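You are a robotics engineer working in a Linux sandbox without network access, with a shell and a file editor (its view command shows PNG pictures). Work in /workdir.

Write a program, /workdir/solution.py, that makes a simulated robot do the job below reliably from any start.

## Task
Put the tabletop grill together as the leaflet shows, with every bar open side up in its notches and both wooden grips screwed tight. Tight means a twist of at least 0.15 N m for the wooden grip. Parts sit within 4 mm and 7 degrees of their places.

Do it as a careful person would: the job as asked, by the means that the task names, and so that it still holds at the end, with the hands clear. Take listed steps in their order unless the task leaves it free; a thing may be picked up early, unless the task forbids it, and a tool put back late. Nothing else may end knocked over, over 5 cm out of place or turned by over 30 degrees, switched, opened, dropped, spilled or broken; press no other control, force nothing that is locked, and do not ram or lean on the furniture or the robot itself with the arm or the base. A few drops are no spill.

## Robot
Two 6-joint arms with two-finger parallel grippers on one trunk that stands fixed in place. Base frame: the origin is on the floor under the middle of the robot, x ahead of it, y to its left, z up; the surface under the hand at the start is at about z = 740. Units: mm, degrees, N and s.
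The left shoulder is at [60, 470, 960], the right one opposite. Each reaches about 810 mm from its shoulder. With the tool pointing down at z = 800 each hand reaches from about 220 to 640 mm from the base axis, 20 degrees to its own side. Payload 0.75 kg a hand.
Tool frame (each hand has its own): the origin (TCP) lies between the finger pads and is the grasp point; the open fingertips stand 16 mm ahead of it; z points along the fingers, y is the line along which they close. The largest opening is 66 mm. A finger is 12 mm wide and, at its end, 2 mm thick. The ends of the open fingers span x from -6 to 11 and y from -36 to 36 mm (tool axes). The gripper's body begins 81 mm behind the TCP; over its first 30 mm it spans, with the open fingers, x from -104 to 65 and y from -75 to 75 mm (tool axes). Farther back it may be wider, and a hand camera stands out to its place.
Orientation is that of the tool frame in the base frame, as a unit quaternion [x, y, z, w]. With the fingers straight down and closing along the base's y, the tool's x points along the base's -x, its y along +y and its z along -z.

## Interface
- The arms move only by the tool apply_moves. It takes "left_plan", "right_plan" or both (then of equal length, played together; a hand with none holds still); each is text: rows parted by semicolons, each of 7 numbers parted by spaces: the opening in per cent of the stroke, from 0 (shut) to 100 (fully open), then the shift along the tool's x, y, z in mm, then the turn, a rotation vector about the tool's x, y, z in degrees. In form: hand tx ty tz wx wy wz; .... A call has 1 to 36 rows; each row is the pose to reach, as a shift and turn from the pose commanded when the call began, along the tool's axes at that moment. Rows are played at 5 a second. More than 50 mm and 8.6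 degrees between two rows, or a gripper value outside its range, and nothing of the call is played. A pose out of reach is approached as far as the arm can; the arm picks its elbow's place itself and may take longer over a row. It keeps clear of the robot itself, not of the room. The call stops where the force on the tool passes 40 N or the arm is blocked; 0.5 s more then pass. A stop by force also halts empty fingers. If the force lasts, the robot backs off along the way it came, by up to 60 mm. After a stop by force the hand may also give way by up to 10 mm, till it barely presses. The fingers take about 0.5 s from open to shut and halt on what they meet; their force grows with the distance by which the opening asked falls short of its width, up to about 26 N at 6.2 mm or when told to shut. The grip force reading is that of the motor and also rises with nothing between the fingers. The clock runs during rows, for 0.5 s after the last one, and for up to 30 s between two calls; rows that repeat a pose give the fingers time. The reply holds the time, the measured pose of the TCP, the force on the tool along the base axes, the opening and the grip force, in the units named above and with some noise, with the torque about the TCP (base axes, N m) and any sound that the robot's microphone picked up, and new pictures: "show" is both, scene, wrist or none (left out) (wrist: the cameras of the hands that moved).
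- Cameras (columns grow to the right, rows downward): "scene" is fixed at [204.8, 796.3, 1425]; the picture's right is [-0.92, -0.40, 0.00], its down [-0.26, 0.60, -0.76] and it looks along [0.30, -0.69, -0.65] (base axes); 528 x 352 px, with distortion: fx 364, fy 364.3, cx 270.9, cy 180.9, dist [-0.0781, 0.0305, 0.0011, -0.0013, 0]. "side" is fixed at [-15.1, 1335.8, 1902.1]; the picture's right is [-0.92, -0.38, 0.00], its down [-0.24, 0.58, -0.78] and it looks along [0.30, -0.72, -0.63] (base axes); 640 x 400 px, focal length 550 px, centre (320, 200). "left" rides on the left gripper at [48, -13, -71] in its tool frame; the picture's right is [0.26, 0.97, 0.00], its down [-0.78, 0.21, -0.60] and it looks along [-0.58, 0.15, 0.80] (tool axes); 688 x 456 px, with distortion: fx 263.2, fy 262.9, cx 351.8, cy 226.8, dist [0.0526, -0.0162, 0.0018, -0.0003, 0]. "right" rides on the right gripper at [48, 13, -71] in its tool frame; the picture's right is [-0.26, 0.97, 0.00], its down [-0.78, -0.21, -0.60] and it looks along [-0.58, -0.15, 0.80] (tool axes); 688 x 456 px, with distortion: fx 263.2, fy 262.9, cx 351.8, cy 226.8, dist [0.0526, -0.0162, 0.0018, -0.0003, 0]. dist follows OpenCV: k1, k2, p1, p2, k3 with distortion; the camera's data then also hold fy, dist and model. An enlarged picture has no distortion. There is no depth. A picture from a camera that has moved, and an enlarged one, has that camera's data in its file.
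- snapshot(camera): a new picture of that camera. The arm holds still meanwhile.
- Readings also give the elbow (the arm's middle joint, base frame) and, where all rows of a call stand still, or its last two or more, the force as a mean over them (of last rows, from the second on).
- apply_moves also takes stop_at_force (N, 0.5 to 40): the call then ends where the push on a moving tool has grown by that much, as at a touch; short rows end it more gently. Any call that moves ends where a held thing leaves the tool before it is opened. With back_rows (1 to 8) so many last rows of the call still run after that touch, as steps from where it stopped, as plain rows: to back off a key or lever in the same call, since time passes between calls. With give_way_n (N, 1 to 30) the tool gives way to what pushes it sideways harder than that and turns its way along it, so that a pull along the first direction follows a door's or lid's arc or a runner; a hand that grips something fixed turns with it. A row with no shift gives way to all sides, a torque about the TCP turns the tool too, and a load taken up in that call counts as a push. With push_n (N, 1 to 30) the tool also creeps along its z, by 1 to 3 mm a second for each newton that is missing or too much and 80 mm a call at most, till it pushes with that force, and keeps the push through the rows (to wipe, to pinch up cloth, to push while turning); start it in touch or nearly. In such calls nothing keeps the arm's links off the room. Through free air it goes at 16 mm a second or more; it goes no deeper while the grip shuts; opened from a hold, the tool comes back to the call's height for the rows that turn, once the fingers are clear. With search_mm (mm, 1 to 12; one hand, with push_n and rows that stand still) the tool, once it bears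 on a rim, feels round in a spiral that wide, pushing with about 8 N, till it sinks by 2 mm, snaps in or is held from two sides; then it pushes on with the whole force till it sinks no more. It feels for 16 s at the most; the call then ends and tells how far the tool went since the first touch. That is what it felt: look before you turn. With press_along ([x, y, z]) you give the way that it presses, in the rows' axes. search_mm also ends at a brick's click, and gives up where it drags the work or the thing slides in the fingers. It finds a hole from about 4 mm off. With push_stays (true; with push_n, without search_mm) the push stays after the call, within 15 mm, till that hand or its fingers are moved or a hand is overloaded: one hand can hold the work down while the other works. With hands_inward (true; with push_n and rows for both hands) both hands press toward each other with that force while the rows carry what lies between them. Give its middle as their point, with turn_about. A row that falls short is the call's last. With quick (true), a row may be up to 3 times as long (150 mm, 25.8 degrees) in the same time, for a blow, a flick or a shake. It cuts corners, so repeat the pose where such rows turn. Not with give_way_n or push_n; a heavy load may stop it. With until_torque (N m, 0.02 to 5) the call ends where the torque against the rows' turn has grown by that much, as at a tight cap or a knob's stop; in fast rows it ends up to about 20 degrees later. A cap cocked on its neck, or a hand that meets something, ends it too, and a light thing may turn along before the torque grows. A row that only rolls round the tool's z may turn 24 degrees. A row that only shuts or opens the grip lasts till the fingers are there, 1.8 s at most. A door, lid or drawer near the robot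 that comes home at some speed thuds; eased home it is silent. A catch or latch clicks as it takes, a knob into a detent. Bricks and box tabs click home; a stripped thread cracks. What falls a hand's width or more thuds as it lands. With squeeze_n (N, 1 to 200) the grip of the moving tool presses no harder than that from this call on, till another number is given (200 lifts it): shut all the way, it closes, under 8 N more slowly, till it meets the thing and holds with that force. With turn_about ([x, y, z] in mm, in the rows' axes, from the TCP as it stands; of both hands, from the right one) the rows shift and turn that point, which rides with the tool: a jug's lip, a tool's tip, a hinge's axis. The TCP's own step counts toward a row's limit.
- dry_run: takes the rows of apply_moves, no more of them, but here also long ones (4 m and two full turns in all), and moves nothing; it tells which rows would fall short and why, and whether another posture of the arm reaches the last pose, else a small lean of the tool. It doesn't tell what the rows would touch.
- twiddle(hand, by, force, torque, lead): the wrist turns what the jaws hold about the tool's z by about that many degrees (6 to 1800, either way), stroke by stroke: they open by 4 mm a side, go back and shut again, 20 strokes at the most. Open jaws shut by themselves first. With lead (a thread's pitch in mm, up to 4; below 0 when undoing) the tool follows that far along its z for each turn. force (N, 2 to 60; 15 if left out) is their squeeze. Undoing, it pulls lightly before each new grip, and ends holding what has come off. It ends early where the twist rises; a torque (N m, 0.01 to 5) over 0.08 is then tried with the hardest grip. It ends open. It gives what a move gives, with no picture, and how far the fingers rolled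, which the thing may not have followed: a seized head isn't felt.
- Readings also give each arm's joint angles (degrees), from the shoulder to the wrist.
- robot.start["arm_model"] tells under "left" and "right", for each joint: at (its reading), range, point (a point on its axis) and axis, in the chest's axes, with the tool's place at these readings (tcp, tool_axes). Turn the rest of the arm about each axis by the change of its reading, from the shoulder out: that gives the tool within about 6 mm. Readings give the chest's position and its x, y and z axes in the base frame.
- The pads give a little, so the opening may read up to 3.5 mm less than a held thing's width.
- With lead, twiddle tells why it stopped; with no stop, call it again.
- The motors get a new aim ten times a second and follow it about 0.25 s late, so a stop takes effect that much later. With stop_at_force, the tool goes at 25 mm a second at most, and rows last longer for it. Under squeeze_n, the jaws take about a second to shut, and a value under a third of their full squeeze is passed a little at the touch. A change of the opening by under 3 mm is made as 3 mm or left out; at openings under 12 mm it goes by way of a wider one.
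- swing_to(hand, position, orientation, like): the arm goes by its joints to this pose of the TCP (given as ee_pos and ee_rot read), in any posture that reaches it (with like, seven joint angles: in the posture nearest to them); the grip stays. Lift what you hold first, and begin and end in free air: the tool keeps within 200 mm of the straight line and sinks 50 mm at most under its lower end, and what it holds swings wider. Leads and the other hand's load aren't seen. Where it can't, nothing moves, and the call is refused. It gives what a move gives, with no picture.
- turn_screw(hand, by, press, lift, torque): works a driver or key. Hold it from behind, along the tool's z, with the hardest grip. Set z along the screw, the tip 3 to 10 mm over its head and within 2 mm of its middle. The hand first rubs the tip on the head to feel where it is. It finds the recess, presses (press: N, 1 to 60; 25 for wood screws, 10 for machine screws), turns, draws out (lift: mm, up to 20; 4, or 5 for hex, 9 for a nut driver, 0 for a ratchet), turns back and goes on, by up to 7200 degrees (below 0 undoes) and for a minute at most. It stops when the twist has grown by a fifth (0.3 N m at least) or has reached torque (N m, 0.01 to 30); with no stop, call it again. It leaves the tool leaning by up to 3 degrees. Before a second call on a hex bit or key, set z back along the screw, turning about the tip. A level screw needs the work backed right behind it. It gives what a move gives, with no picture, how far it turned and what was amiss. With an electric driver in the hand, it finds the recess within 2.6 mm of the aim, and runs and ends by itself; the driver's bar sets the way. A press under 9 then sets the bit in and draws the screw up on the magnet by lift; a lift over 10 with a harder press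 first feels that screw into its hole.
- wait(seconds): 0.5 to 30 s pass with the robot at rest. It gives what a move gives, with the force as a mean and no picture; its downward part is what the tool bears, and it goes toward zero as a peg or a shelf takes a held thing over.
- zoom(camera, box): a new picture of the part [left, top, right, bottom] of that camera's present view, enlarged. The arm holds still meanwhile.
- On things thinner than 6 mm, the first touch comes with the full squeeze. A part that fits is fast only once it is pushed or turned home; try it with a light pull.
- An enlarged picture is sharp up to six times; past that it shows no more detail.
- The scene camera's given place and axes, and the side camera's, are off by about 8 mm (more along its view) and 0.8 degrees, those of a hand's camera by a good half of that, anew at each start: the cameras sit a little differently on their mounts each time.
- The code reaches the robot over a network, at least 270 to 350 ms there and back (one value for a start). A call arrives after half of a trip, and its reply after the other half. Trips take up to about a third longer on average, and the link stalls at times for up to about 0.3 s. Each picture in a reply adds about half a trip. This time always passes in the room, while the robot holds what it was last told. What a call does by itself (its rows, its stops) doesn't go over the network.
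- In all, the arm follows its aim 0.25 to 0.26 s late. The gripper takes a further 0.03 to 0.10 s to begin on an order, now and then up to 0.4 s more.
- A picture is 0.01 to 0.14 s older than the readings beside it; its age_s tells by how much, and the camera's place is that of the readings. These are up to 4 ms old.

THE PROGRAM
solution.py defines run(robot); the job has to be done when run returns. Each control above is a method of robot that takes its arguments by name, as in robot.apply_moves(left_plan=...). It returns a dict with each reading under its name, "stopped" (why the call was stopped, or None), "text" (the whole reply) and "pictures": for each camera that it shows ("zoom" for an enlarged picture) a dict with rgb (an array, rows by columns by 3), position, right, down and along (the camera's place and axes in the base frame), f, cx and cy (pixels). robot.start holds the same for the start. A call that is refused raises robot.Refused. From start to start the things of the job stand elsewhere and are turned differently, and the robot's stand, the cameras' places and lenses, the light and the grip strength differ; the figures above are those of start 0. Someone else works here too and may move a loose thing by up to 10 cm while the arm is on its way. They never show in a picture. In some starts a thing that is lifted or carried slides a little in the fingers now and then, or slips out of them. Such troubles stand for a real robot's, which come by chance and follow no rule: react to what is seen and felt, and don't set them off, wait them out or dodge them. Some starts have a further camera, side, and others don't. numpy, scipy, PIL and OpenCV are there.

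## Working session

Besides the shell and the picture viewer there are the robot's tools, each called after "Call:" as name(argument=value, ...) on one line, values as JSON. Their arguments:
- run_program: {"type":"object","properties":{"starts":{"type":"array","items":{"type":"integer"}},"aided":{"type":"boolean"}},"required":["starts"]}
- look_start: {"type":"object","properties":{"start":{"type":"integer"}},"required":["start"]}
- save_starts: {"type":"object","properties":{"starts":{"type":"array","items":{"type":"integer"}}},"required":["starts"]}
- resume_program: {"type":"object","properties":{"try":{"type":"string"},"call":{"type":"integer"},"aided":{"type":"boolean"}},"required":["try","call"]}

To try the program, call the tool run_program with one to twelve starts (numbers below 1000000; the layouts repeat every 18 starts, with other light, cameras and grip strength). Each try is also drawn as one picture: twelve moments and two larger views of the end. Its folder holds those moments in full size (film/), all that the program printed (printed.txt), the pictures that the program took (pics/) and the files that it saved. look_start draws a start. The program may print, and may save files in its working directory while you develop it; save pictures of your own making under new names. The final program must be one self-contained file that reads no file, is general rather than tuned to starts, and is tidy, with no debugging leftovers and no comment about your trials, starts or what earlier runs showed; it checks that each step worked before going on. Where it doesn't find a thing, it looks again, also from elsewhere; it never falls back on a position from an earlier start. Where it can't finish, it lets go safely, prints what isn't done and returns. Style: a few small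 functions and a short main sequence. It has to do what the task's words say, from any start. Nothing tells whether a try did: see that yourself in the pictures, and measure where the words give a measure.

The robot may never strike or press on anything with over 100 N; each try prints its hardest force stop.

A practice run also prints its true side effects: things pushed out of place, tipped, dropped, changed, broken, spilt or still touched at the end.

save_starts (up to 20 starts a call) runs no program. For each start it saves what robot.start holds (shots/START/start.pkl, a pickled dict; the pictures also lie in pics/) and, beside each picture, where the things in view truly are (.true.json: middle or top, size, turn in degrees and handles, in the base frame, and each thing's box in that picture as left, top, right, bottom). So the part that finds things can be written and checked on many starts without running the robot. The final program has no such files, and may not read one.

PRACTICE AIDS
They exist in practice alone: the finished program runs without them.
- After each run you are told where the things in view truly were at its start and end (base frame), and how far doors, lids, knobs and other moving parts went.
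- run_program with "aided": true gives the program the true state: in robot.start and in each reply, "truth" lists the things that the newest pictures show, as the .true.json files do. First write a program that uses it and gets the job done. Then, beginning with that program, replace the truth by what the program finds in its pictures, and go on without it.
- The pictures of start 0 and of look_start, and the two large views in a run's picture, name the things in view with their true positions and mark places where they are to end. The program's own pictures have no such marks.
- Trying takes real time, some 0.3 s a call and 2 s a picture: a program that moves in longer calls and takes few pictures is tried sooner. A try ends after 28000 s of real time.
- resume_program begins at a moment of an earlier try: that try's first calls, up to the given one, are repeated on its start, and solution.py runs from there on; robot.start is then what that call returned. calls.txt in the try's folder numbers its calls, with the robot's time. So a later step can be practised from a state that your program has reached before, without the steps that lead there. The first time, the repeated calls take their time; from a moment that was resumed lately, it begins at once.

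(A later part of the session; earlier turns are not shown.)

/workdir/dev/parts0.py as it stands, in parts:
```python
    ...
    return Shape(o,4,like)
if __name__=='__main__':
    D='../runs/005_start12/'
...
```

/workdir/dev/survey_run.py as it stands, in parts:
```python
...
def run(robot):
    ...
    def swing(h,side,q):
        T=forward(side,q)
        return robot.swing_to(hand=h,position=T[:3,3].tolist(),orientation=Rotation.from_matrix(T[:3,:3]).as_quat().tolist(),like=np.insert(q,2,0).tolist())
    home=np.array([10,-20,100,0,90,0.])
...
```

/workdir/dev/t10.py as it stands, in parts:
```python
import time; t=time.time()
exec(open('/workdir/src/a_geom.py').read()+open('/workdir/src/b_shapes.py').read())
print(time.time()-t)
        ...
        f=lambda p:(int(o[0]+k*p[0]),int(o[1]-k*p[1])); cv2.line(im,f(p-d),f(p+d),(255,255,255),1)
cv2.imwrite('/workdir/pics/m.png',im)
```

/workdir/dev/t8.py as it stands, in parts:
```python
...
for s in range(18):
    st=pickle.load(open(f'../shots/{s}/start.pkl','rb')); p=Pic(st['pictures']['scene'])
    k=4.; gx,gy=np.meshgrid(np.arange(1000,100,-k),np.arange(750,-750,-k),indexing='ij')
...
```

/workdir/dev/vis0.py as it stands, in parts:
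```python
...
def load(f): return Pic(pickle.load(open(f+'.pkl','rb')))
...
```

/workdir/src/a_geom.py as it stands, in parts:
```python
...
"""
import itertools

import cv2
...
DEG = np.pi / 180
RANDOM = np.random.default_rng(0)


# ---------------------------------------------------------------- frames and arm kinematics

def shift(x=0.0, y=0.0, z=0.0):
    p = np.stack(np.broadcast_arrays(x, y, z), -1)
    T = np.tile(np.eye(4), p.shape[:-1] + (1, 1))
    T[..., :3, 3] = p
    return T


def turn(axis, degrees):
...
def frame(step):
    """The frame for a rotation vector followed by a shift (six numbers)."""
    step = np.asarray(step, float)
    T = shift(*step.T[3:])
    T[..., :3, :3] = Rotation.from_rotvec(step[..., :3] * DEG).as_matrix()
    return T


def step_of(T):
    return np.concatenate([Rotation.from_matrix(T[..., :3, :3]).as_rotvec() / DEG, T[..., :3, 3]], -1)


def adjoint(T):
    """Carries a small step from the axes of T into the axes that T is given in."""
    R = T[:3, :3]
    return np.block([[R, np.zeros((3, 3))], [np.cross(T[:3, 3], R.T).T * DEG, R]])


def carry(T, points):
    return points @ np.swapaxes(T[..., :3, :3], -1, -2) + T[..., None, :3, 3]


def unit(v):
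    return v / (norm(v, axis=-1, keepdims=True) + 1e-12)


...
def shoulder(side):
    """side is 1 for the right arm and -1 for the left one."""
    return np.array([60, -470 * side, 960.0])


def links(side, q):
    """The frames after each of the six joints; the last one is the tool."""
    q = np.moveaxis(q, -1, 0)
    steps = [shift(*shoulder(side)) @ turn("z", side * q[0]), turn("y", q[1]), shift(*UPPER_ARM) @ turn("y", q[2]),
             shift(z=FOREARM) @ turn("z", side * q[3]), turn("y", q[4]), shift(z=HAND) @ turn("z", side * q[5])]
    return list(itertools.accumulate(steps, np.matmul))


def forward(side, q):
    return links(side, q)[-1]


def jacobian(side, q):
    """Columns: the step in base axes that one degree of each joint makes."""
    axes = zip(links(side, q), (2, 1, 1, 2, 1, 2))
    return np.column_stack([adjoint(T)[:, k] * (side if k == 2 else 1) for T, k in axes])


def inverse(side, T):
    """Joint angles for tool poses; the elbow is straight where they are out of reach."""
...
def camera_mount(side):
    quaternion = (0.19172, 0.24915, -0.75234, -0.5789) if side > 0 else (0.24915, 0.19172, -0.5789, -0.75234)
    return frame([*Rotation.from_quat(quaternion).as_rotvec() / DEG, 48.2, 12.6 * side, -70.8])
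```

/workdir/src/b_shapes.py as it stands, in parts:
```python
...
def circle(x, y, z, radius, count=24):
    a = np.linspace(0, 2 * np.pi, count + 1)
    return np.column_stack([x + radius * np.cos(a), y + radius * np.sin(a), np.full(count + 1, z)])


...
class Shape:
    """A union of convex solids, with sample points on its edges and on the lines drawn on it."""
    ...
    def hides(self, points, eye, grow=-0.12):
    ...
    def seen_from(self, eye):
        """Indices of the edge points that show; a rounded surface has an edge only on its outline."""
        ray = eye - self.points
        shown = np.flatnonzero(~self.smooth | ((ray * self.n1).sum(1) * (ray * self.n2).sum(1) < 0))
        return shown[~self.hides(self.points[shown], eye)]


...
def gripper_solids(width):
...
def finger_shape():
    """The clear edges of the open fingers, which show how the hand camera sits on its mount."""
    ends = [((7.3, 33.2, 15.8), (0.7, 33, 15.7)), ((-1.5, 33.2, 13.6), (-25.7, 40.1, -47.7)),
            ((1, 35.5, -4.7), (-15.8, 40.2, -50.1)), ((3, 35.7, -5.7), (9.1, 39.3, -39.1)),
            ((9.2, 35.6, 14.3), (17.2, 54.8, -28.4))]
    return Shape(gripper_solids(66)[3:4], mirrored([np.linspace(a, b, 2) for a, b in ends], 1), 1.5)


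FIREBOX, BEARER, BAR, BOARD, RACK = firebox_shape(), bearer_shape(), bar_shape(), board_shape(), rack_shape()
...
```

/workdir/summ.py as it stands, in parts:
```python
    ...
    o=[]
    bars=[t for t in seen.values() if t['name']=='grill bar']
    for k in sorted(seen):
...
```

```bash
cd /workdir/src && cat > c_vision.py <<'E'
# ---------------------------------------------------------------- pictures

class Picture:
    """A hand camera's picture without distortion. Poses given to it are in the camera's axes."""

    def __init__(self, data):
        rgb, size = data["rgb"], data["rgb"].shape[1::-1]
        lens = np.array([[data["f"], 0, data["cx"]], [0, data.get("fy", data["f"]), data["cy"]], [0, 0, 1]])
        if "dist" in data:
            straight = cv2.getOptimalNewCameraMatrix(lens, np.array(data["dist"]), size, 0)[0]
            rgb, lens = cv2.undistort(rgb, lens, np.array(data["dist"]), None, straight), straight
        self.rgb, self.size, self.focal, self.centre = rgb, np.array(size), lens.diagonal()[:2], lens[:2, 2]
        self.log = cv2.GaussianBlur(np.log(rgb.astype(np.float32) + 20), (0, 0), 0.8)
        self.fields = {}

    def project(self, points):
        return self.focal * points[..., :2] / np.maximum(points[..., 2:], 1) + self.centre

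    def shows(self, points, border=4):
        pixels = self.project(points)
        return (points[..., 2] > 20) & (pixels > border).all(-1) & (pixels < self.size - 1 - border).all(-1)

    def at(self, image, pixels, border=cv2.BORDER_CONSTANT):
        """Reads an image at a table of pixels."""
        parts = np.array_split(pixels.astype(np.float32), 1 + len(pixels) // 30000)
        return np.concatenate([cv2.remap(image, part, None, cv2.INTER_LINEAR, borderMode=border) for part in parts])

    def normals(self, points, along):
        tangent = unit(self.project(points + 0.1 * along) - self.project(points))
        return tangent[..., ::-1] * (-1, 1)

    def field(self, blur):
        """How clearly an edge runs through each pixel, as a vector at twice the angle of its normal."""
        if not self.fields:
            gx, gy = (cv2.Sobel(self.log, cv2.CV_32F, *order) / 4 for order in ((1, 0), (0, 1)))
            doubled = np.dstack([(gx * gx - gy * gy).sum(2), (2 * gx * gy).sum(2)])
            self.fields[0] = unit(doubled) * np.clip((np.sqrt(norm(doubled, axis=2, keepdims=True)) - 0.03) / 0.2, 0, 1)
        if blur not in self.fields:
            self.fields[blur] = cv2.GaussianBlur(self.fields[0], (0, 0), blur)
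        return self.fields[blur]

    def rate(self, pixels, normals, blur):
        """For each row of pixels, how well the picture's edges agree with the given normals."""
        doubled = np.stack([normals[..., 0] ** 2 - normals[..., 1] ** 2, 2 * normals.prod(-1)], -1)
        return (self.at(self.field(blur), pixels) * doubled.astype(np.float32)).sum(-1).mean(-1)

    def nearest_edges(self, pixels, normals, reach):
        """How far along its normal each pixel's nearest edge lies, and how clear it is (0 to 1)."""
        steps = np.arange(-reach - 2, reach + 3)
        across = pixels[:, None] + normals[:, None] * steps[:, None]
        profile = np.mean([self.at(self.log, across + t * normals[:, None, ::-1] * (1, -1), cv2.BORDER_REPLICATE)
                           for t in (-3, -1.5, 0, 1.5, 3)], 0)
        slope = norm(profile[:, 2:] - profile[:, :-2], axis=2)
        peaks = (slope[:, 1:-1] >= slope[:, :-2]) & (slope[:, 1:-1] > slope[:, 2:])
        best = (np.minimum(slope[:, 1:-1], 0.3) * peaks * np.exp(-2 * (steps[2:-2] / reach) ** 2)).argmax(1)
        rows = np.arange(len(best))
        a, b, c = (slope[rows, best + k] for k in range(3))
        offset = steps[2:-2][best] + np.clip(0.5 * (a - c) / (a - 2 * b + c - 1e-9), -0.5, 0.5)
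        return offset, np.clip((b - 0.025) / 0.1, 0, 1) * peaks[rows, best]

    def slopes(self, pose, points):
        """How the pixels of a shape's points move with a small step of the shape."""
        moved = carry(pose @ frame(1e-3 * np.eye(6)), points)
        return np.moveaxis(self.project(moved) - self.project(carry(pose, points)), 0, -1) * 1e3


def visible(picture, shape, pose, screens):
    """The edge points of a shape that the picture shows; screens are (shape, pose, margin) that may hide them."""
    shown = shape.seen_from(inv(pose)[:3, 3])
    shown = shown[picture.shows(carry(pose, shape.points[shown]))]
    for screen, place, margin in screens:
        points, eye = carry(inv(place) @ pose, shape.points[shown]), inv(place)[:3, 3]
        near = np.flatnonzero(norm(np.cross(unit(points - eye), screen.middle - eye), axis=1) < screen.radius + margin)
        if len(near):
            shown = np.delete(shown, near[screen.hides(points[near], eye, margin)])
    return shown


def sweep(picture, shape, shown, pose, doubt):
    """The best of many poses drawn with the covariance doubt, drawn ever closer round the best ones."""
    shown = shown[::1 + len(shown) // 160]
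    points, root = carry(pose, shape.points[shown]), np.linalg.cholesky(doubt)
    pixels, normals = picture.project(points), picture.normals(points, shape.along[shown] @ pose[:3, :3].T)
    moves = (picture.slopes(pose, shape.points[shown]) @ root).astype(np.float32)
    spread = np.sqrt((moves ** 2).sum((1, 2)).mean())
    draws, scale = np.zeros((1, 6)), 1.3
    while scale * spread > 0.5:
        blur = np.clip(np.round(scale * spread / 3) / 2, 0.5, 4)
        children = np.repeat(draws, (2500 if len(draws) == 1 else 750) // len(draws), 0)
        draws = np.concatenate([draws, children + scale * RANDOM.normal(size=children.shape)])
        shifted = pixels + (draws.astype(np.float32) @ moves.reshape(-1, 6).T).reshape(len(draws), -1, 2)
        score = picture.rate(shifted, normals, blur)
        score -= 0.006 * abs(score.max()) * (draws ** 2).sum(1)
        draws, scale = draws[np.argsort(-score)[:25]], scale * 0.45
    return pose @ frame(root @ draws[0])


def align(picture, shape, pose, doubt, screens=()):
    """Fits a shape's edges near a pose. Gives the new pose, the share of edges met and the normal equations."""
    start, prior = pose, inv(doubt)
    for reach in (0, 4, 3, 3):
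        if reach != 3:
            shown = visible(picture, shape, pose, screens)
        if len(shown) < 12:
            return None
        if not reach:
            pose = sweep(picture, shape, shown, pose, doubt)
            continue
        points = carry(pose, shape.points[shown])
        normals = picture.normals(points, shape.along[shown] @ pose[:3, :3].T)
        offset, clarity = picture.nearest_edges(picture.project(points), normals, reach)
        J = np.einsum("ni,nij->nj", normals, picture.slopes(pose, shape.points[shown]))
        scale = picture.focal[0] / points[:, 2]
        trust, step = clarity * np.minimum(1, 0.6 * scale) / (6 + scale ** 2), np.zeros(6)
        for _ in range(3):
            weight = trust / (1 + ((offset - J @ step) / (0.4 * reach)) ** 2) ** 2
            information, pull = J.T @ (J * weight[:, None]), J.T @ (weight * offset)
            step = solve(information + prior, pull - prior @ step_of(inv(start) @ pose))
        pose = pose @ frame(step)
    met = clarity * (abs(offset - J @ step) < 1 + 0.15 * scale)
    return Fit(pose, met.mean(), len(shown), information, pull - information @ step)


E
python - <<'E'
s=open('/workdir/src/a_geom.py').read()
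s=s.replace("import itertools\n","import collections\nimport functools\nimport itertools\n")
s=s.replace('RANDOM = np.random.default_rng(0)\n','RANDOM = np.random.default_rng(0)\n\nFit = collections.namedtuple("Fit", "pose quality count information pull")\n')
open('/workdir/src/a_geom.py','w').write(s)
E
cat > /workdir/dev/common.py <<'E'
import pickle,glob,json,sys,time,os
def load_src(names): exec(compile(''.join(open(glob.glob(f'/workdir/src/{n}_*.py')[0]).read() for n in names),'src','exec'),globals())
def survey(s):
    f=glob.glob(f'/workdir/runs/*_start{s}/survey.pkl')[0]; L=pickle.load(open(f,'rb'))
    for e in L: e[1]['rgb']=cv2.imdecode(e[1]['rgb'],1)
    return L
def truths(s):
    seen={}
    for f in glob.glob(f'/workdir/shots/{s%18}/pics/*.true.json'):
        for t in json.load(open(f))['things']: seen[(t['name'],tuple(t['centre']))]=t
    return [seen[k] for k in sorted(seen)]
def campose(p):
    T=shift(*p['position']); T[:3,:3]=Rotation.from_matrix(np.column_stack([p['right'],p['down'],p['along']])).as_matrix(); return T
def overlay(pic,items,gain=1.5,text=''):
    im=np.ascontiguousarray((255*(pic.rgb/255.)**(1/gain)).astype(np.uint8))
    for k,(sh,M,scr) in enumerate(items):
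        for u in pic.project(carry(M,sh.points[visible(pic,sh,M,scr)])): cv2.circle(im,tuple(np.round(u*16).astype(int)),12,[(0,255,0),(0,255,255),(255,0,255)][k%3],-1,cv2.LINE_AA,4)
    cv2.putText(im,text,(4,im.shape[0]-8),0,.6,(255,255,0),2)
    return im
def montage(ims,cols=2,sc=1,path='/workdir/pics/m.png'):
    ims=[cv2.resize(i,None,fx=sc,fy=sc,interpolation=cv2.INTER_AREA if sc<1 else cv2.INTER_CUBIC) for i in ims]
    H=max(i.shape[0] for i in ims);W=max(i.shape[1] for i in ims); m=np.zeros((H*((len(ims)+cols-1)//cols),W*cols,3),np.uint8)
    for k,i in enumerate(ims): m[k//cols*H:,k%cols*W:][:i.shape[0],:i.shape[1]]=i
    cv2.imwrite(path,m[...,::-1])
STARTS=[0,1,2,3,4,5,6,7,8,9,10,13,14,15,16,17]
E
cat > /workdir/dev/t11.py <<'E'
exec(open('common.py').read()); load_src('abc'); np.set_printoptions(precision=2,suppress=True,linewidth=170)
FING=finger_shape(); ims=[]
for s in STARTS:
    L=survey(s); o=''
    for h,side in(('left',-1),('right',1)):
        ps=[e[1] for e in L if e[0]==h]
        for n in(8,3):
            p=dict(ps[0],rgb=np.mean([p['rgb'] for p in ps[:n]],0).round().astype(np.uint8)); pic=Picture(p); C=camera_mount(side)
            A=adjoint(C); doubt=A@np.diag(np.array([.5,.5,.5,4,4,7])**2)@A.T
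            t=time.time(); f=align(pic,FING,inv(C),doubt); o+=f" {f.quality:.2f} {step_of(inv(C)@inv(f.pose))[3:]}"
            if n==8: o+=f"{step_of(inv(C)@inv(f.pose))[:3]}"
        ims.append(overlay(pic,[(FING,f.pose,())]))
    print(s,o)
print(time.time()-t); montage(ims[:12],4,.5)
E
cd /workdir/dev; python t11.py
```

```text
0  0.87 [-1.45  2.45 -8.8 ][0.14 0.17 0.49] 0.94 [-1.54  2.38 -8.82] 0.79 [-1.25 -3.08  2.61][ 0.08  0.07 -0.31] 0.89 [-1.34 -3.07  2.41]
1  0.94 [-0.53 -0.35  9.23][ 0.    0.14 -0.07] 0.93 [-0.54 -0.41  9.29] 0.97 [  1.14   2.02 -11.6 ][ 0.36 -0.05  0.1 ] 0.87 [  1.11   2.04 -11.72]
2  0.90 [1.2  0.57 3.81][ 0.18  0.1  -0.31] 0.87 [1.12 0.53 3.79] 0.88 [1.52 4.11 0.18][-0.1   0.05 -0.08] 0.88 [1.52 4.13 0.12]
3  0.91 [-0.57 -0.36 -4.18][0.33 0.07 0.17] 0.87 [-0.56 -0.37 -4.16] 0.83 [ 6.16 -3.85  3.53][ 0.19  0.16 -0.21] 0.87 [ 6.13 -3.84  3.39]
4  0.87 [-2.7   5.94 -6.27][0.01 0.21 0.08] 0.82 [-2.65  5.86 -6.19] 0.80 [7.95 2.   0.35][ 0.33  0.02 -0.21] 0.82 [7.91 2.01 0.21]
5  0.88 [0.65 4.05 2.31][0.22 0.08 0.53] 0.88 [0.63 4.04 2.3 ] 0.83 [-0.87  4.9   3.24][ 0.07 -0.25  0.1 ] 0.88 [-0.84  4.89  3.2 ]
6  0.90 [-2.98 -8.32 -2.55][ 0.41 -0.01 -0.41] 0.91 [-2.97 -8.36 -2.5 ] 0.85 [ 2.73 -0.84  2.75][ 0.11 -0.19 -0.4 ] 0.86 [ 2.69 -0.79  2.63]
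7  0.78 [ 2.15  1.39 14.25][0.16 0.02 0.12] 0.49 [ 2.55  1.27 16.04] 0.89 [-1.09 -1.41  1.13][ 0.31 -0.09  0.2 ] 0.83 [-1.08 -1.42  1.09]
8  0.90 [1.9  0.36 1.02][ 0.14  0.2  -0.14] 0.82 [1.92 0.33 1.06] 0.83 [ 1.97 -1.23 -2.29][ 0.11 -0.03  0.12] 0.87 [ 1.95 -1.26 -2.39]
9  0.90 [1.43 0.86 2.9 ][0.06 0.14 0.3 ] 0.84 [1.52 0.87 2.94] 0.84 [0.24 1.46 0.45][ 0.07 -0.24 -0.28] 0.91 [0.31 1.45 0.42]
10  0.90 [ 0.78  1.06 -4.27][-0.09  0.13  0.23] 0.85 [ 0.61  0.98 -4.28] 0.83 [-0.31  0.82 -8.36][ 0.08 -0.31  0.17] 0.92 [-0.36  0.87 -8.62]
13  0.88 [ 0.56 -0.03 -5.16][0.23 0.18 0.08] 0.89 [ 0.57 -0.06 -5.12] 0.93 [-0.6  -1.85  0.9 ][ 0.12  0.01 -0.14] 0.81 [-0.59 -1.84  0.95]
14  0.92 [-0.69 -2.78  2.75][ 0.17  0.1  -0.17] 0.95 [-0.75 -2.85  2.87] 0.83 [-4.58 -1.93  6.15][ 0.08 -0.21 -0.14] 0.85 [-4.65 -1.98  6.04]
15  0.91 [3.83 3.53 0.62][ 0.07  0.26 -0.06] 0.86 [3.86 3.53 0.71] 0.85 [ 3.33 -1.58 -9.18][ 0.1  -0.19 -0.28] 0.92 [ 3.34 -1.56 -9.37]
16  0.87 [ 1.75  2.35 -7.5 ][0.27 0.24 0.19] 0.92 [ 1.79  2.33 -7.48] 0.85 [0.09 0.57 1.43][ 0.25 -0.02  0.26] 0.88 [0.1  0.57 1.29]
17  0.89 [3.66 0.23 7.02][ 0.25 -0.   -0.15] 0.87 [3.63 0.19 7.05] 0.85 [ 4.53 -0.65  6.53][ 0.34 -0.03 -0.04] 0.92 [ 4.51 -0.64  6.51]
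0.052719831466674805
```

View /workdir/pics/m.png

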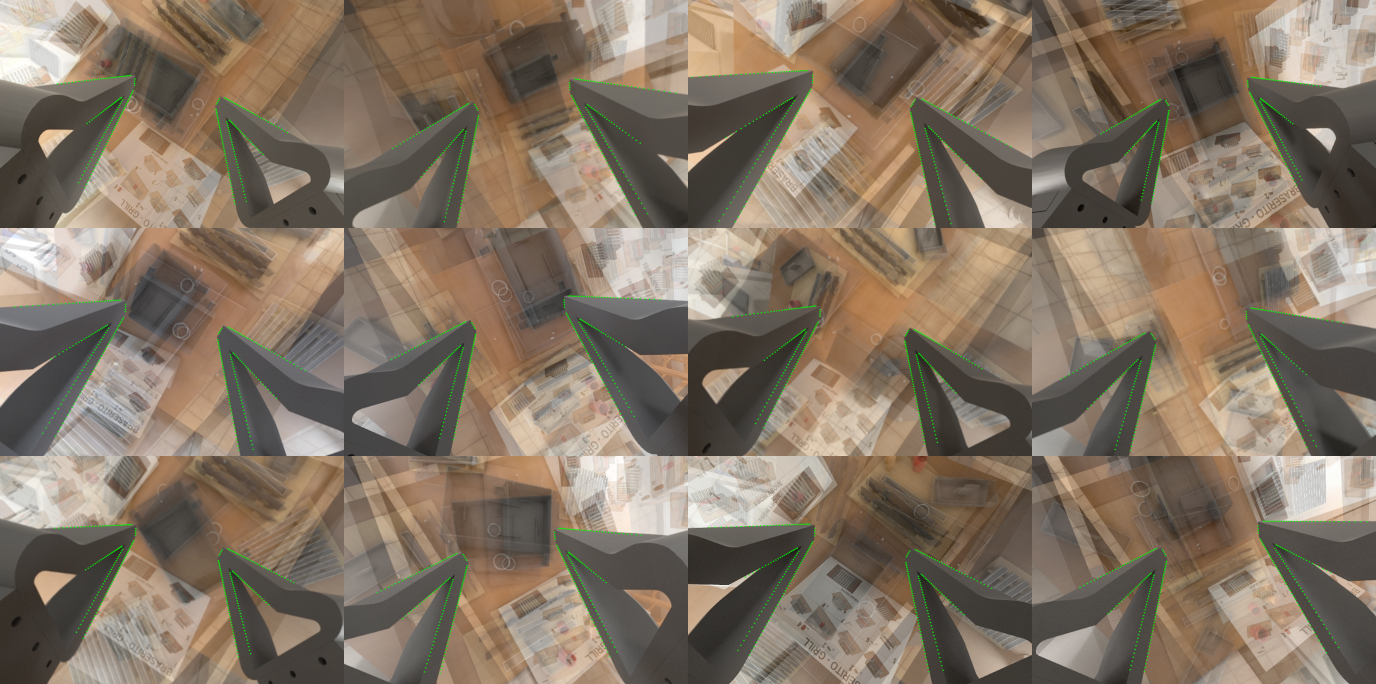

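```bash
cd /workdir/src && python - <<'E'
s=open('c_vision.py').read()
a=s.index('def sweep(')
s=s[:a]+'''def sweep(picture, shape, shown, pose, doubt):
    """Tries many poses drawn with the covariance doubt, then ever closer round the best ones."""
    shown = shown[::1 + len(shown) // 160]
    points, root = carry(pose, shape.points[shown]), np.linalg.cholesky(doubt)
    pixels, normals = picture.project(points), picture.normals(points, shape.along[shown] @ pose[:3, :3].T)
    moves = (picture.slopes(pose, shape.points[shown]) @ root).astype(np.float32)
    spread = np.sqrt((moves ** 2).sum((1, 2)).mean())
    draws, scale = np.zeros((1, 6)), 1.3
    while scale * spread > 0.5:
        blur = np.clip(np.round(scale * spread / 3) / 2, 0.5, 4)
        children = np.repeat(draws, (int(min(3000, 300 * spread)) if len(draws) == 1 else 750) // len(draws), 0)
        draws = np.concatenate([draws, children + scale * RANDOM.normal(size=children.shape)])
        shifted = pixels + (draws.astype(np.float32) @ moves.reshape(-1, 6).T).reshape(len(draws), -1, 2)
        score = picture.rate(shifted, normals, blur)
        score -= 0.006 * abs(score.max()) * (draws ** 2).sum(1)
        draws, scale = draws[np.argsort(-score)[:25]], scale * 0.45
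    return pose @ frame(root @ draws[0]), norm(moves @ draws[0], axis=1).mean()


def align(picture, shape, pose, doubt, screens=()):
    """Fits a shape's edges near a pose; None where too little of it shows."""
    start, prior, moved = pose, inv(doubt), np.inf
    for share in (1, 0.15, 0):
        if moved > 2:
            shown = visible(picture, shape, pose, screens)
        if len(shown) < 12:
            return None
        if share and moved > 8:
            pose, moved = sweep(picture, shape, shown, pose, share * doubt)
    for reach in (4, 3, 3):
        points = carry(pose, shape.points[shown])
        normals = picture.normals(points, shape.along[shown] @ pose[:3, :3].T)
        offset, clarity = picture.nearest_edges(picture.project(points), normals, reach)
        J = np.einsum("ni,nij->nj", normals, picture.slopes(pose, shape.points[shown]))
        scale = picture.focal[0] / points[:, 2]
        trust, step = clarity * np.minimum(1, 0.6 * scale) / (6 + scale ** 2), np.zeros(6)
        for _ in range(3):
            weight = trust / (1 + ((offset - J @ step) / (0.4 * reach)) ** 2) ** 2
            information, pull = J.T @ (J * weight[:, None]), J.T @ (weight * offset)
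            step = solve(information + prior, pull - prior @ step_of(inv(start) @ pose))
        pose = pose @ frame(step)
    met = clarity * (abs(offset - J @ step) < 1 + 0.15 * scale)
    return Fit(pose, met.mean(), len(shown), information, pull - information @ step)


'''
open('c_vision.py','w').write(s)
E
cat > /workdir/dev/t12.py <<'E'
# fits of the landmarks, started from the truth; saves them for the error model
exec(open('common.py').read()); load_src('abc'); np.set_printoptions(precision=2,suppress=True,linewidth=170)
FING=finger_shape(); GR=Shape(gripper_solids(66)[:2])
def put(sh,T): return [carry(T,s) for s in sh.solids]
RACKF=Shape(RACK.solids+sum([put(BAR,shift(0,30*k,14.5)) for k in range(-3,4)],[]),spacing=5)
BOARDF=Shape(BOARD.solids+put(BEARER,shift(0,56,8))+put(BEARER,shift(0,94,8)))
def marks(s):
    tr=truths(s); g=lambda n:[t for t in tr if t['name']==n]
    f=g('grill firebox')[0]; b=max(g('notched bearer'),key=lambda t:t['centre'][1]); bars=[t for t in g('grill bar') if t['centre'][2]==761]
    b0=min(bars,key=lambda t:t['centre'][1]); P=lambda t,a=0:shift(*t['centre'][:2],740)@turn('z',t['yaw']+a)
    return [(FIREBOX,P(f)),(BOARDF,P(b)@shift(0,-94)),(RACKF,P(b0,90)@shift(0,90))]
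if __name__=='__main__':
  out={}
  for s in STARTS:
    L=survey(s); st=pickle.load(open(f'../shots/{s}/start.pkl','rb')); M=marks(s); ims=[]; t0=time.time()
    for h,side in(('left',-1),('right',1)):
        ps=[e[1] for e in L if e[0]==h]; C=camera_mount(side); A=adjoint(C)
        bias=(campose(st['pictures'][h])@inv(C))[:3,3]-st[h+'_ee_pos']
        pic=Picture(dict(ps[0],rgb=np.mean([p['rgb'] for p in ps],0).round().astype(np.uint8)))
        Cm=inv(align(pic,FING,inv(C),A@np.diag(np.array([.5,.5,.5,4,4,7])**2)@A.T).pose); scr=[(GR,inv(Cm),2)]
        pics=[Picture(p) for p in ps]; Q=[inverse(side,shift(*-bias)@campose(p)@inv(C)) for p in ps]
        x=np.zeros(6); P=np.eye(6)*4; fits={}
        for rnd in range(2):
          for i in (0,4,5,6,7,1,2,3):
            pic,q=pics[i],Q[i]
            for k,(sh,T) in enumerate(M):
                cam=forward(side,q+x)@Cm; G=-adjoint(inv(T))@jacobian(side,q+x); R=np.diag(np.array([.4,.4,.6,2,2,2])**2); S=G@P@G.T+R
                f=align(pic,sh,inv(cam)@T,S,scr)
                if f is None or f.count<100 or f.quality<.5: continue
                d=step_of(inv(inv(cam)@T)@f.pose); K=P@G.T@inv(np.eye(6)+f.information@S); x=x+K@(f.pull+f.information@d); P=P-K@f.information@G@P+np.eye(6)*.01
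                if rnd: fits[i,k]=f
        out[s,h]=(Q,Cm,[m[1] for m in M],{k:tuple(f) for k,f in fits.items()})
        print(s,h,x,[(i,k,round(f.quality,2)) for (i,k),f in fits.items()].__len__(),[np.round([f.quality for (i,k),f in fits.items() if k==j],2) for j in range(3)])
    print(time.time()-t0)
  pickle.dump(out,open('fits.pkl','wb'))
E
cd /workdir/dev; OMP_NUM_THREADS=1 python t12.py | cut -c1-220
```

```text
0 left [-0.05 -0.42  0.5   1.42 -1.29  0.85] 19 [array([0.74, 0.64, 0.67, 0.68, 0.72, 0.71, 0.68, 0.75], dtype=float32), array([0.64, 0.65, 0.65, 0.74, 0.69], dtype=float32), array([0.73, 0.66, 0.71, 0.84, 0.76, 0.86], d
0 right [ 0.14  0.25 -0.15 -1.66  0.68 -2.15] 18 [array([0.59, 0.59, 0.74, 0.59, 0.83, 0.66, 0.67, 0.54], dtype=float32), array([0.72, 0.76, 0.8 , 0.8 , 0.58, 0.66, 0.69, 0.78], dtype=float32), array([0.68, 0.69], dtype=
2.591691732406616
1 left [-0.83 -0.09 -0.05  1.46  1.07  1.53] 21 [array([0.73, 0.7 , 0.67, 0.68, 0.76, 0.72, 0.79, 0.77], dtype=float32), array([0.67, 0.6 , 0.65, 0.6 , 0.55], dtype=float32), array([0.79, 0.72, 0.89, 0.84, 0.89, 0.91, 0.
1 right [-0.28  0.9  -1.22 -0.11  2.32  0.63] 22 [array([0.74, 0.67, 0.66, 0.67, 0.68, 0.69, 0.73, 0.75], dtype=float32), array([0.85, 0.71, 0.78, 0.83, 0.85, 0.65, 0.7 , 0.91], dtype=float32), array([0.68, 0.71, 0.66, 0
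2.682753801345825
2 left [ 1.34  0.22  0.04 -3.35 -0.71  0.1 ] 20 [array([0.68, 0.71, 0.51, 0.66, 0.71, 0.73, 0.66, 0.83], dtype=float32), array([0.58, 0.69, 0.71, 0.69], dtype=float32), array([0.94, 0.86, 0.75, 0.72, 0.86, 0.73, 0.85, 0.
2 right [-0.91  0.7  -0.63  1.18  2.16  2.42] 19 [array([0.75, 0.71, 0.76, 0.7 , 0.67, 0.8 , 0.66, 0.75], dtype=float32), array([0.81, 0.66, 0.71, 0.74, 0.71, 0.6 , 0.72, 0.84], dtype=float32), array([0.71, 0.7 , 0.8 ], 
2.6447606086730957
3 left [-1.37 -0.36  0.22  3.65 -0.1   1.22] 19 [array([0.61, 0.58, 0.7 , 0.62, 0.55, 0.63, 0.57, 0.63], dtype=float32), array([0.67, 0.69, 0.53, 0.56, 0.67, 0.66], dtype=float32), array([0.69, 0.64, 0.64, 0.76, 0.67], d
3 right [-0.3  -1.56  1.67  1.24 -2.36 -3.26] 18 [array([0.6 , 0.67, 0.61, 0.62, 0.6 , 0.59, 0.62, 0.6 ], dtype=float32), array([0.71, 0.65, 0.63, 0.65, 0.6 , 0.65, 0.6 , 0.7 ], dtype=float32), array([0.64, 0.52], dtype=
2.5875895023345947
4 left [ 0.88  0.53 -0.43 -2.35  0.1  -1.27] 17 [array([0.55, 0.6 , 0.6 , 0.53, 0.55, 0.59], dtype=float32), array([0.55, 0.62, 0.56], dtype=float32), array([0.84, 0.86, 0.71, 0.69, 0.72, 0.86, 0.91, 0.74], dtype=float32
4 right [-0.38  0.21 -0.38  1.05  0.49 -0.07] 20 [array([0.73, 0.7 , 0.78, 0.69, 0.85, 0.63, 0.71, 0.77], dtype=float32), array([0.8 , 0.64, 0.78, 0.76, 0.78, 0.69, 0.79, 0.84], dtype=float32), array([0.74, 0.79, 0.64, 0
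2.7968595027923584
5 left [-0.76 -0.12 -0.09  1.82  0.3   0.86] 20 [array([0.8 , 0.72, 0.59, 0.66, 0.76, 0.72, 0.88, 0.82], dtype=float32), array([0.66, 0.61, 0.59, 0.81, 0.64, 0.63], dtype=float32), array([0.75, 0.69, 0.76, 0.86, 0.77, 0.
5 right [ 0.04  0.22 -0.24 -0.65  0.73  1.51] 17 [array([0.69, 0.68, 0.75, 0.73, 0.83, 0.74, 0.74], dtype=float32), array([0.7 , 0.72, 0.81, 0.79, 0.68, 0.78, 0.8 , 0.77], dtype=float32), array([0.88, 0.77], dtype=float3
2.4402072429656982
6 left [ 1.12  0.47 -0.36 -3.11 -0.07 -1.65] 19 [array([0.68, 0.79, 0.84, 0.68, 0.69, 0.63, 0.68], dtype=float32), array([0.63, 0.73, 0.67, 0.62], dtype=float32), array([0.88, 0.77, 0.91, 0.82, 0.9 , 0.81, 0.93, 0.85], d
6 right [-0.75 -0.27  0.51  1.7   0.11  1.95] 21 [array([0.69, 0.72, 0.67, 0.64, 0.68, 0.69, 0.68, 0.61], dtype=float32), array([0.82, 0.67, 0.73, 0.81, 0.85, 0.6 , 0.7 , 0.81], dtype=float32), array([0.84, 0.7 , 0.84, 0
2.750556468963623
7 left [-0.51  0.33 -0.55  0.45  1.35  1.17] 21 [array([0.68, 0.58, 0.73, 0.73, 0.59, 0.65, 0.71, 0.79], dtype=float32), array([0.61, 0.61, 0.67, 0.59, 0.62], dtype=float32), array([0.85, 0.84, 0.73, 0.66, 0.83, 0.75, 0.
7 right [ 1.03  1.06 -0.82 -3.94  0.68  3.79] 19 [array([0.67, 0.74, 0.77, 0.66, 0.7 , 0.78, 0.74, 0.73], dtype=float32), array([0.75, 0.67, 0.76, 0.74, 0.69, 0.69, 0.83, 0.84], dtype=float32), array([0.77, 0.77, 0.84], 
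2.754056930541992
8 left [-0.84 -0.23  0.18  2.16  0.28 -4.06] 20 [array([0.68, 0.66, 0.61, 0.6 , 0.66, 0.74, 0.63, 0.81], dtype=float32), array([0.62, 0.61, 0.68, 0.63, 0.55], dtype=float32), array([0.87, 0.78, 0.68, 0.74, 0.81, 0.76, 0.
8 right [ 0.36 -0.76  0.88 -0.88 -1.64 -1.81] 18 [array([0.7 , 0.62, 0.73, 0.69, 0.62, 0.73, 0.64, 0.73], dtype=float32), array([0.71, 0.69, 0.77, 0.81, 0.66, 0.68, 0.73, 0.77], dtype=float32), array([0.73, 0.78], dtype=
2.6489148139953613
9 left [ 0.56 -0.39  0.57 -0.23 -1.62 -3.81] 19 [array([0.7 , 0.72, 0.61, 0.66, 0.65, 0.66, 0.7 ], dtype=float32), array([0.62, 0.66, 0.66, 0.57], dtype=float32), array([0.79, 0.61, 0.76, 0.74, 0.83, 0.74, 0.87, 0.7 ], d
9 right [-0.98 -0.57  0.98  2.33 -0.98  4.16] 20 [array([0.7 , 0.69, 0.8 , 0.68, 0.72, 0.79, 0.73], dtype=float32), array([0.85, 0.7 , 0.76, 0.84, 0.91, 0.62, 0.74, 0.84], dtype=float32), array([0.81, 0.7 , 0.86, 0.83, 0
2.82525634765625
10 left [ 1.52  0.16 -0.14 -3.82 -0.38  1.5 ] 19 [array([0.58, 0.7 , 0.6 , 0.54, 0.66, 0.73, 0.54, 0.76], dtype=float32), array([0.69, 0.68, 0.55, 0.68, 0.72, 0.72], dtype=float32), array([0.79, 0.76, 0.77, 0.76, 0.84], 
10 right [ 0.5  -0.63  0.88 -0.95 -1.66 -0.48] 18 [array([0.67, 0.71, 0.76, 0.63, 0.76, 0.74, 0.57, 0.69], dtype=float32), array([0.76, 0.75, 0.79, 0.68, 0.68, 0.77, 0.72, 0.81], dtype=float32), array([0.6 , 0.68], dtype
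2.485649824142456
13 left [-0.23 -0.36  0.42  0.99 -0.68  0.36] 19 [array([0.79, 0.68, 0.85, 0.77, 0.72, 0.79, 0.81], dtype=float32), array([0.69, 0.71, 0.68, 0.6 ], dtype=float32), array([0.82, 0.84, 0.92, 0.93, 0.93, 0.9 , 0.88, 0.81], 
13 right [-1.33 -0.62  0.49  3.54 -0.14 -1.62] 23 [array([0.78, 0.72, 0.7 , 0.64, 0.72, 0.78, 0.74, 0.75], dtype=float32), array([0.74, 0.73, 0.78, 0.83, 0.89, 0.66, 0.7 , 0.83], dtype=float32), array([0.83, 0.69, 0.53, 
2.6839566230773926
14 left [-0.72  0.89 -1.   -0.1   3.13  0.71] 17 [array([0.65, 0.74, 0.63, 0.7 , 0.7 , 0.66], dtype=float32), array([0.59, 0.55, 0.52], dtype=float32), array([0.65, 0.73, 0.77, 0.79, 0.85, 0.93, 0.86, 0.75], dtype=float3
14 right [ 0.24 -0.14  0.34 -0.84 -0.34  1.72] 23 [array([0.63, 0.61, 0.58, 0.62, 0.76, 0.68, 0.63, 0.72], dtype=float32), array([0.82, 0.69, 0.71, 0.74, 0.75, 0.58, 0.7 , 0.92], dtype=float32), array([0.7 , 0.7 , 0.54, 
2.9049839973449707
15 left [ 0.1  -0.12  0.09  0.01 -0.31 -1.45] 19 [array([0.72, 0.66, 0.63, 0.7 , 0.7 , 0.69, 0.67], dtype=float32), array([0.59, 0.69, 0.63, 0.63], dtype=float32), array([0.83, 0.71, 0.69, 0.71, 0.81, 0.76, 0.86, 0.64], 
15 right [-0.14 -0.45  0.19  1.11 -0.28  1.37] 22 [array([0.74, 0.68, 0.73, 0.74, 0.67, 0.76, 0.67, 0.78], dtype=float32), array([0.83, 0.67, 0.71, 0.75, 0.79, 0.58, 0.73, 0.86], dtype=float32), array([0.78, 0.74, 0.67, 
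2.6589956283569336
16 left [-1.8  -0.7   0.72  5.46 -0.73 -2.43] 22 [array([0.74, 0.65, 0.65, 0.67, 0.63, 0.71, 0.74, 0.78], dtype=float32), array([0.6 , 0.63, 0.57, 0.63, 0.63, 0.62], dtype=float32), array([0.87, 0.81, 0.68, 0.71, 0.81, 0
16 right [-0.16 -1.15  1.35  0.93 -2.46  2.49] 19 [array([0.74, 0.72, 0.67, 0.63, 0.74, 0.68, 0.74], dtype=float32), array([0.78, 0.63, 0.73, 0.7 , 0.72, 0.64, 0.74, 0.86], dtype=float32), array([0.72, 0.64, 0.68, 0.8 ],
2.882211685180664
17 left [-1.5   0.3  -0.13  2.56  1.27 -0.59] 21 [array([0.75, 0.72, 0.54, 0.63, 0.73, 0.77, 0.78, 0.79], dtype=float32), array([0.63, 0.72, 0.59, 0.71, 0.64, 0.61], dtype=float32), array([0.78, 0.79, 0.75, 0.78, 0.84, 0
17 right [-0.61  0.41 -0.46  0.52  1.39 -0.94] 19 [array([0.69, 0.7 , 0.75, 0.74, 0.67, 0.8 , 0.69, 0.71], dtype=float32), array([0.65, 0.69, 0.74, 0.73, 0.76, 0.66, 0.69, 0.73], dtype=float32), array([0.86, 0.71, 0.79],
2.7165439128875732
```

```bash
cat > /workdir/dev/t13.py <<'E'
exec(open('common.py').read()); load_src('abc'); np.set_printoptions(precision=2,suppress=True,linewidth=190)
out=pickle.load(open('fits.pkl','rb'))
def grav(side,q):
    L=links(side,q); J=jacobian(side,q); tau=np.zeros(6)
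    for k,m,p in((1,.79,[20,0,200]),(2,.32,[0,0,105]),(3,.41,[0,0,-50]),(4,.11,[0,0,46]),(5,.65,[-10,0,-110])):
        c=carry(L[k],np.array([p],float))[0]; v=J[3:]+np.cross(J[:3].T*DEG,c).T; tau[:k+1]+=-9.81*m*v[2,:k+1]/DEG/1000
    return tau
REF=np.array([35,30,65,0,80,0.])
def basis(side,q,kind):
    B=[np.eye(6)]; pr=[2.]*6
    if 'g' in kind: B.append(np.diag(grav(side,q))[:,1:5]); pr+=[.3,.3,1,1]
    if 's' in kind: B+=[np.diag(np.sin(np.radians(q-REF))),np.diag(np.cos(np.radians(q-REF))-1)]; pr+=[.5]*12
    return np.hstack(B),np.array(pr)
def fit(s,kind,slack=(.05,.3)):
    nb=len(basis(1,REF,kind)[1]); K=nb+12; N=2*K+18; x=np.zeros(N)
    one=np.r_[basis(1,REF,kind)[1],[.25]*3,[.4]*3,[.3 if 'b' in kind else 1e-3]*3,[2 if 'b' in kind else 1e-3]*3]
    pr=np.r_[one,one,[.02,.02,1,2,2,.2]*3]
    for it in range(4):
        A=np.diag(1/pr**2); b=-x/pr**2; chi=[]; res=[]
        for a,(h,side) in enumerate((('left',-1),('right',1))):
            Q,Cm,Ts,fits=out[s,h]; xa=x[a*K:][:K]; Sh=shift(*shoulder(side))
            for (i,k),f in fits.items():
                f=Fit(*f)
                if f.quality<.62: continue
                B=basis(side,Q[i],kind)[0]; q=Q[i]+B@xa[:nb]; cam=Sh@frame(xa[-6:])@inv(Sh)@forward(side,q)@Cm@frame(xa[nb:nb+6]); T=Ts[k]@frame(x[2*K+6*k:][:6]); Ad=adjoint(inv(T))
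                G=np.zeros((6,N)); G[:,a*K:a*K+K]=-Ad@np.hstack([jacobian(side,q)@B,adjoint(cam),adjoint(Sh)]); G[:,2*K+6*k:2*K+6*k+6]=np.eye(6)
                H=f.information+1e-6*np.eye(6); r=step_of(inv(inv(cam)@T)@f.pose)+solve(H,f.pull)
                W=inv(inv(H)+np.diag(np.repeat(slack,3)**2)); c=r@W@r; chi.append(c); W=W/(1+c/20 if it else 1); A+=G.T@W@G; b+=G.T@W@r; res.append(r)
        x+=solve(A,b)
    ev=np.sum(20*np.log(1+np.array(chi)/20))+((x/pr)**2).sum()+np.linalg.slogdet(A*pr[:,None]*pr)[1]
    return x,K,np.array(chi),ev,np.array(res)
for kind in('','g','s','b','gs','gb','gsb'):
    R=[fit(s,kind) for s in STARTS]; chi=np.concatenate([r[2] for r in R]); K=R[0][1]; X=np.concatenate([r[0][:2*K].reshape(2,K) for r in R])
    print(repr(kind),'chi',np.percentile(chi,[50,75,90]),'evidence',round(sum(r[3] for r in R)),'res',1.48*np.median(abs(np.concatenate([r[4] for r in R])),0))
    if kind in('g','gsb'): print(' mean',X.mean(0),'\n std ',X.std(0))
E
cd /workdir/dev; OMP_NUM_THREADS=1 python t13.py
```

```text
'' chi [ 2.65  5.82 11.96] evidence 5493 res [0.33 0.26 0.13 0.6  0.73 1.22]
'g' chi [2.35 4.71 9.76] evidence 5625 res [0.33 0.26 0.12 0.58 0.66 1.12]
 mean [-0.13  0.13  0.13  0.25  0.04  0.13 -0.01 -0.06 -0.17 -0.03 -0.13  0.01 -0.02  0.1   0.18  0.16 -0.    0.   -0.   -0.    0.   -0.  ] 
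 std  [0.88 0.43 0.73 2.15 1.28 2.   0.03 0.17 0.32 0.31 0.17 0.16 0.15 0.25 0.24 0.33 0.   0.   0.   0.   0.   0.  ]
's' chi [1.86 3.6  7.56] evidence 5964 res [0.34 0.25 0.13 0.52 0.61 1.04]
'b' chi [1.67 3.78 8.76] evidence 5074 res [0.31 0.23 0.11 0.47 0.61 0.89]
'gs' chi [1.72 3.16 7.02] evidence 6066 res [0.31 0.24 0.12 0.49 0.59 1.  ]
'gb' chi [1.63 3.17 7.75] evidence 5329 res [0.32 0.22 0.11 0.47 0.58 0.91]
'gsb' chi [1.31 2.65 5.27] evidence 5944 res [0.32 0.21 0.11 0.39 0.55 0.85]
 mean [-0.09  0.06 -0.05  0.25  0.06  0.12 -0.01  0.02 -0.13 -0.15  0.06 -0.04 -0.03  0.01 -0.04  0.03  0.08  0.09  0.03  0.05 -0.   -0.03 -0.13  0.   -0.03  0.1   0.19  0.07 -0.12  0.03 -0.
  0.25  0.24 -0.06] 
 std  [0.78 0.37 0.64 2.13 1.27 1.99 0.05 0.13 0.43 0.3  0.14 0.13 0.15 0.14 0.12 0.05 0.29 0.19 0.22 0.27 0.18 0.04 0.17 0.16 0.14 0.21 0.18 0.09 0.14 0.21 0.02 1.91 1.13 0.99]
```

```bash
cd /workdir/dev; cat > t14.py <<'E'
exec(open('t13.py').read().split("for kind in(''")[0])
D=[]
for s in STARTS:
    x,K,chi,ev,res=fit(s,'b'); st=pickle.load(open(f'../shots/{s}/start.pkl','rb'))
    for a,(h,side) in enumerate((('left',-1),('right',1))):
        bias=(campose(st['pictures'][h])@inv(camera_mount(side)))[:3,3]-st[h+'_ee_pos']; xa=x[a*K:][:K]
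        q=np.delete(st[h+'_joint angles'],2)
        e=[(shift(*shoulder(side))@frame(xa[-6:])@shift(*-shoulder(side))@forward(side,q+xa[:6]))[:3,3]-forward(side,q)[:3,3] for q in(q,inverse(side,shift(400,-100*side,800)@turn('y',180)))]
        D.append(np.r_[bias,xa[-3:],e[0],e[1],xa[:6]*[side,1,1,side,1,side]])
D=np.array(D); print(D[:8]); print(np.corrcoef(D.T)[:3,3:6]); print(D.mean(0),D.std(0)); print(np.corrcoef(D[::2,3:6].T,D[1::2,3:6].T)[:3,3:])
u,sv,vt=np.linalg.svd(D[:,-6:]); print(sv/np.sqrt(len(D)),vt,sep='\n')
E
OMP_NUM_THREADS=1 python t14.py
```

```text
[[-0.61 -0.57  0.19 -3.37  1.3  -0.71 -1.25 -4.72  1.02 -0.73 -5.53  0.14  0.22  0.32 -0.6  -1.28 -1.08 -0.37]
 [ 0.85 -0.17 -0.65  1.53  1.72  0.25  2.64 -2.23 -0.62  1.34 -2.2  -0.47  0.38  0.05  0.21 -1.87  0.52 -1.82]
 [ 1.39  0.63  0.09  2.34  1.78 -0.45 -1.34  4.8  -0.45 -1.47  4.46 -0.42  0.35  0.14  0.12 -1.29  1.15 -1.77]
 [-0.33  0.56 -0.98  4.35  0.09  0.46 -0.76 -5.04  1.33 -0.47 -4.87  1.15  0.08 -0.44 -0.18 -0.28  2.27  1.01]
 [ 0.19  1.12 -0.1  -0.25 -0.21 -0.61  3.19 -1.62 -1.89 -0.11 -2.8  -2.15 -1.34 -0.05  0.09  3.46 -0.79  0.01]
 [-0.83 -0.29 -0.58  2.63  1.75 -0.22  0.29 -4.27  0.12  0.23 -4.66 -0.29 -0.66 -0.06 -0.27  1.13  2.16  2.96]
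 [ 0.54 -0.4   0.34 -1.1   1.07 -0.3  -1.13 -2.14  1.38  1.58 -0.18  1.17  1.32  0.1  -0.3  -3.46 -0.2  -1.02]
 [ 0.1   0.63 -0.34 -2.4  -2.2  -0.11  3.06 -3.32 -1.59 -0.2   4.23  4.19 -0.2  -0.77  0.53  1.03 -2.12 -3.17]]
[[-0.06  0.01  0.08]
 [ 0.03  0.01 -0.11]
 [-0.33  0.1  -0.43]]
[ 0.08  0.03 -0.22  0.33  0.2  -0.14  0.02 -0.16 -0.    0.03 -0.03  0.18  0.01 -0.03 -0.02 -0.01  0.04  0.55] [0.65 0.7  0.32 2.04 1.47 1.05 1.91 3.33 1.35 0.81 3.71 1.64 0.75 0.3  0.28 2.15 1.26 1.93]
[[ 0.46  0.04 -0.18]
 [ 0.1  -0.43  0.37]
 [-0.15 -0.07 -0.14]]
[2.28 2.   1.25 0.32 0.24 0.16]
[[-0.32 -0.02  0.01  0.94 -0.08 -0.13]
 [-0.06 -0.   -0.01  0.12 -0.08  0.99]
 [ 0.03 -0.06  0.05 -0.08 -0.99 -0.06]
 [-0.17  0.76 -0.62 -0.05 -0.08 -0.01]
 [ 0.14 -0.6  -0.79  0.04 -0.   -0.  ]
 [-0.92 -0.23 -0.01 -0.32  0.01 -0.02]]
```

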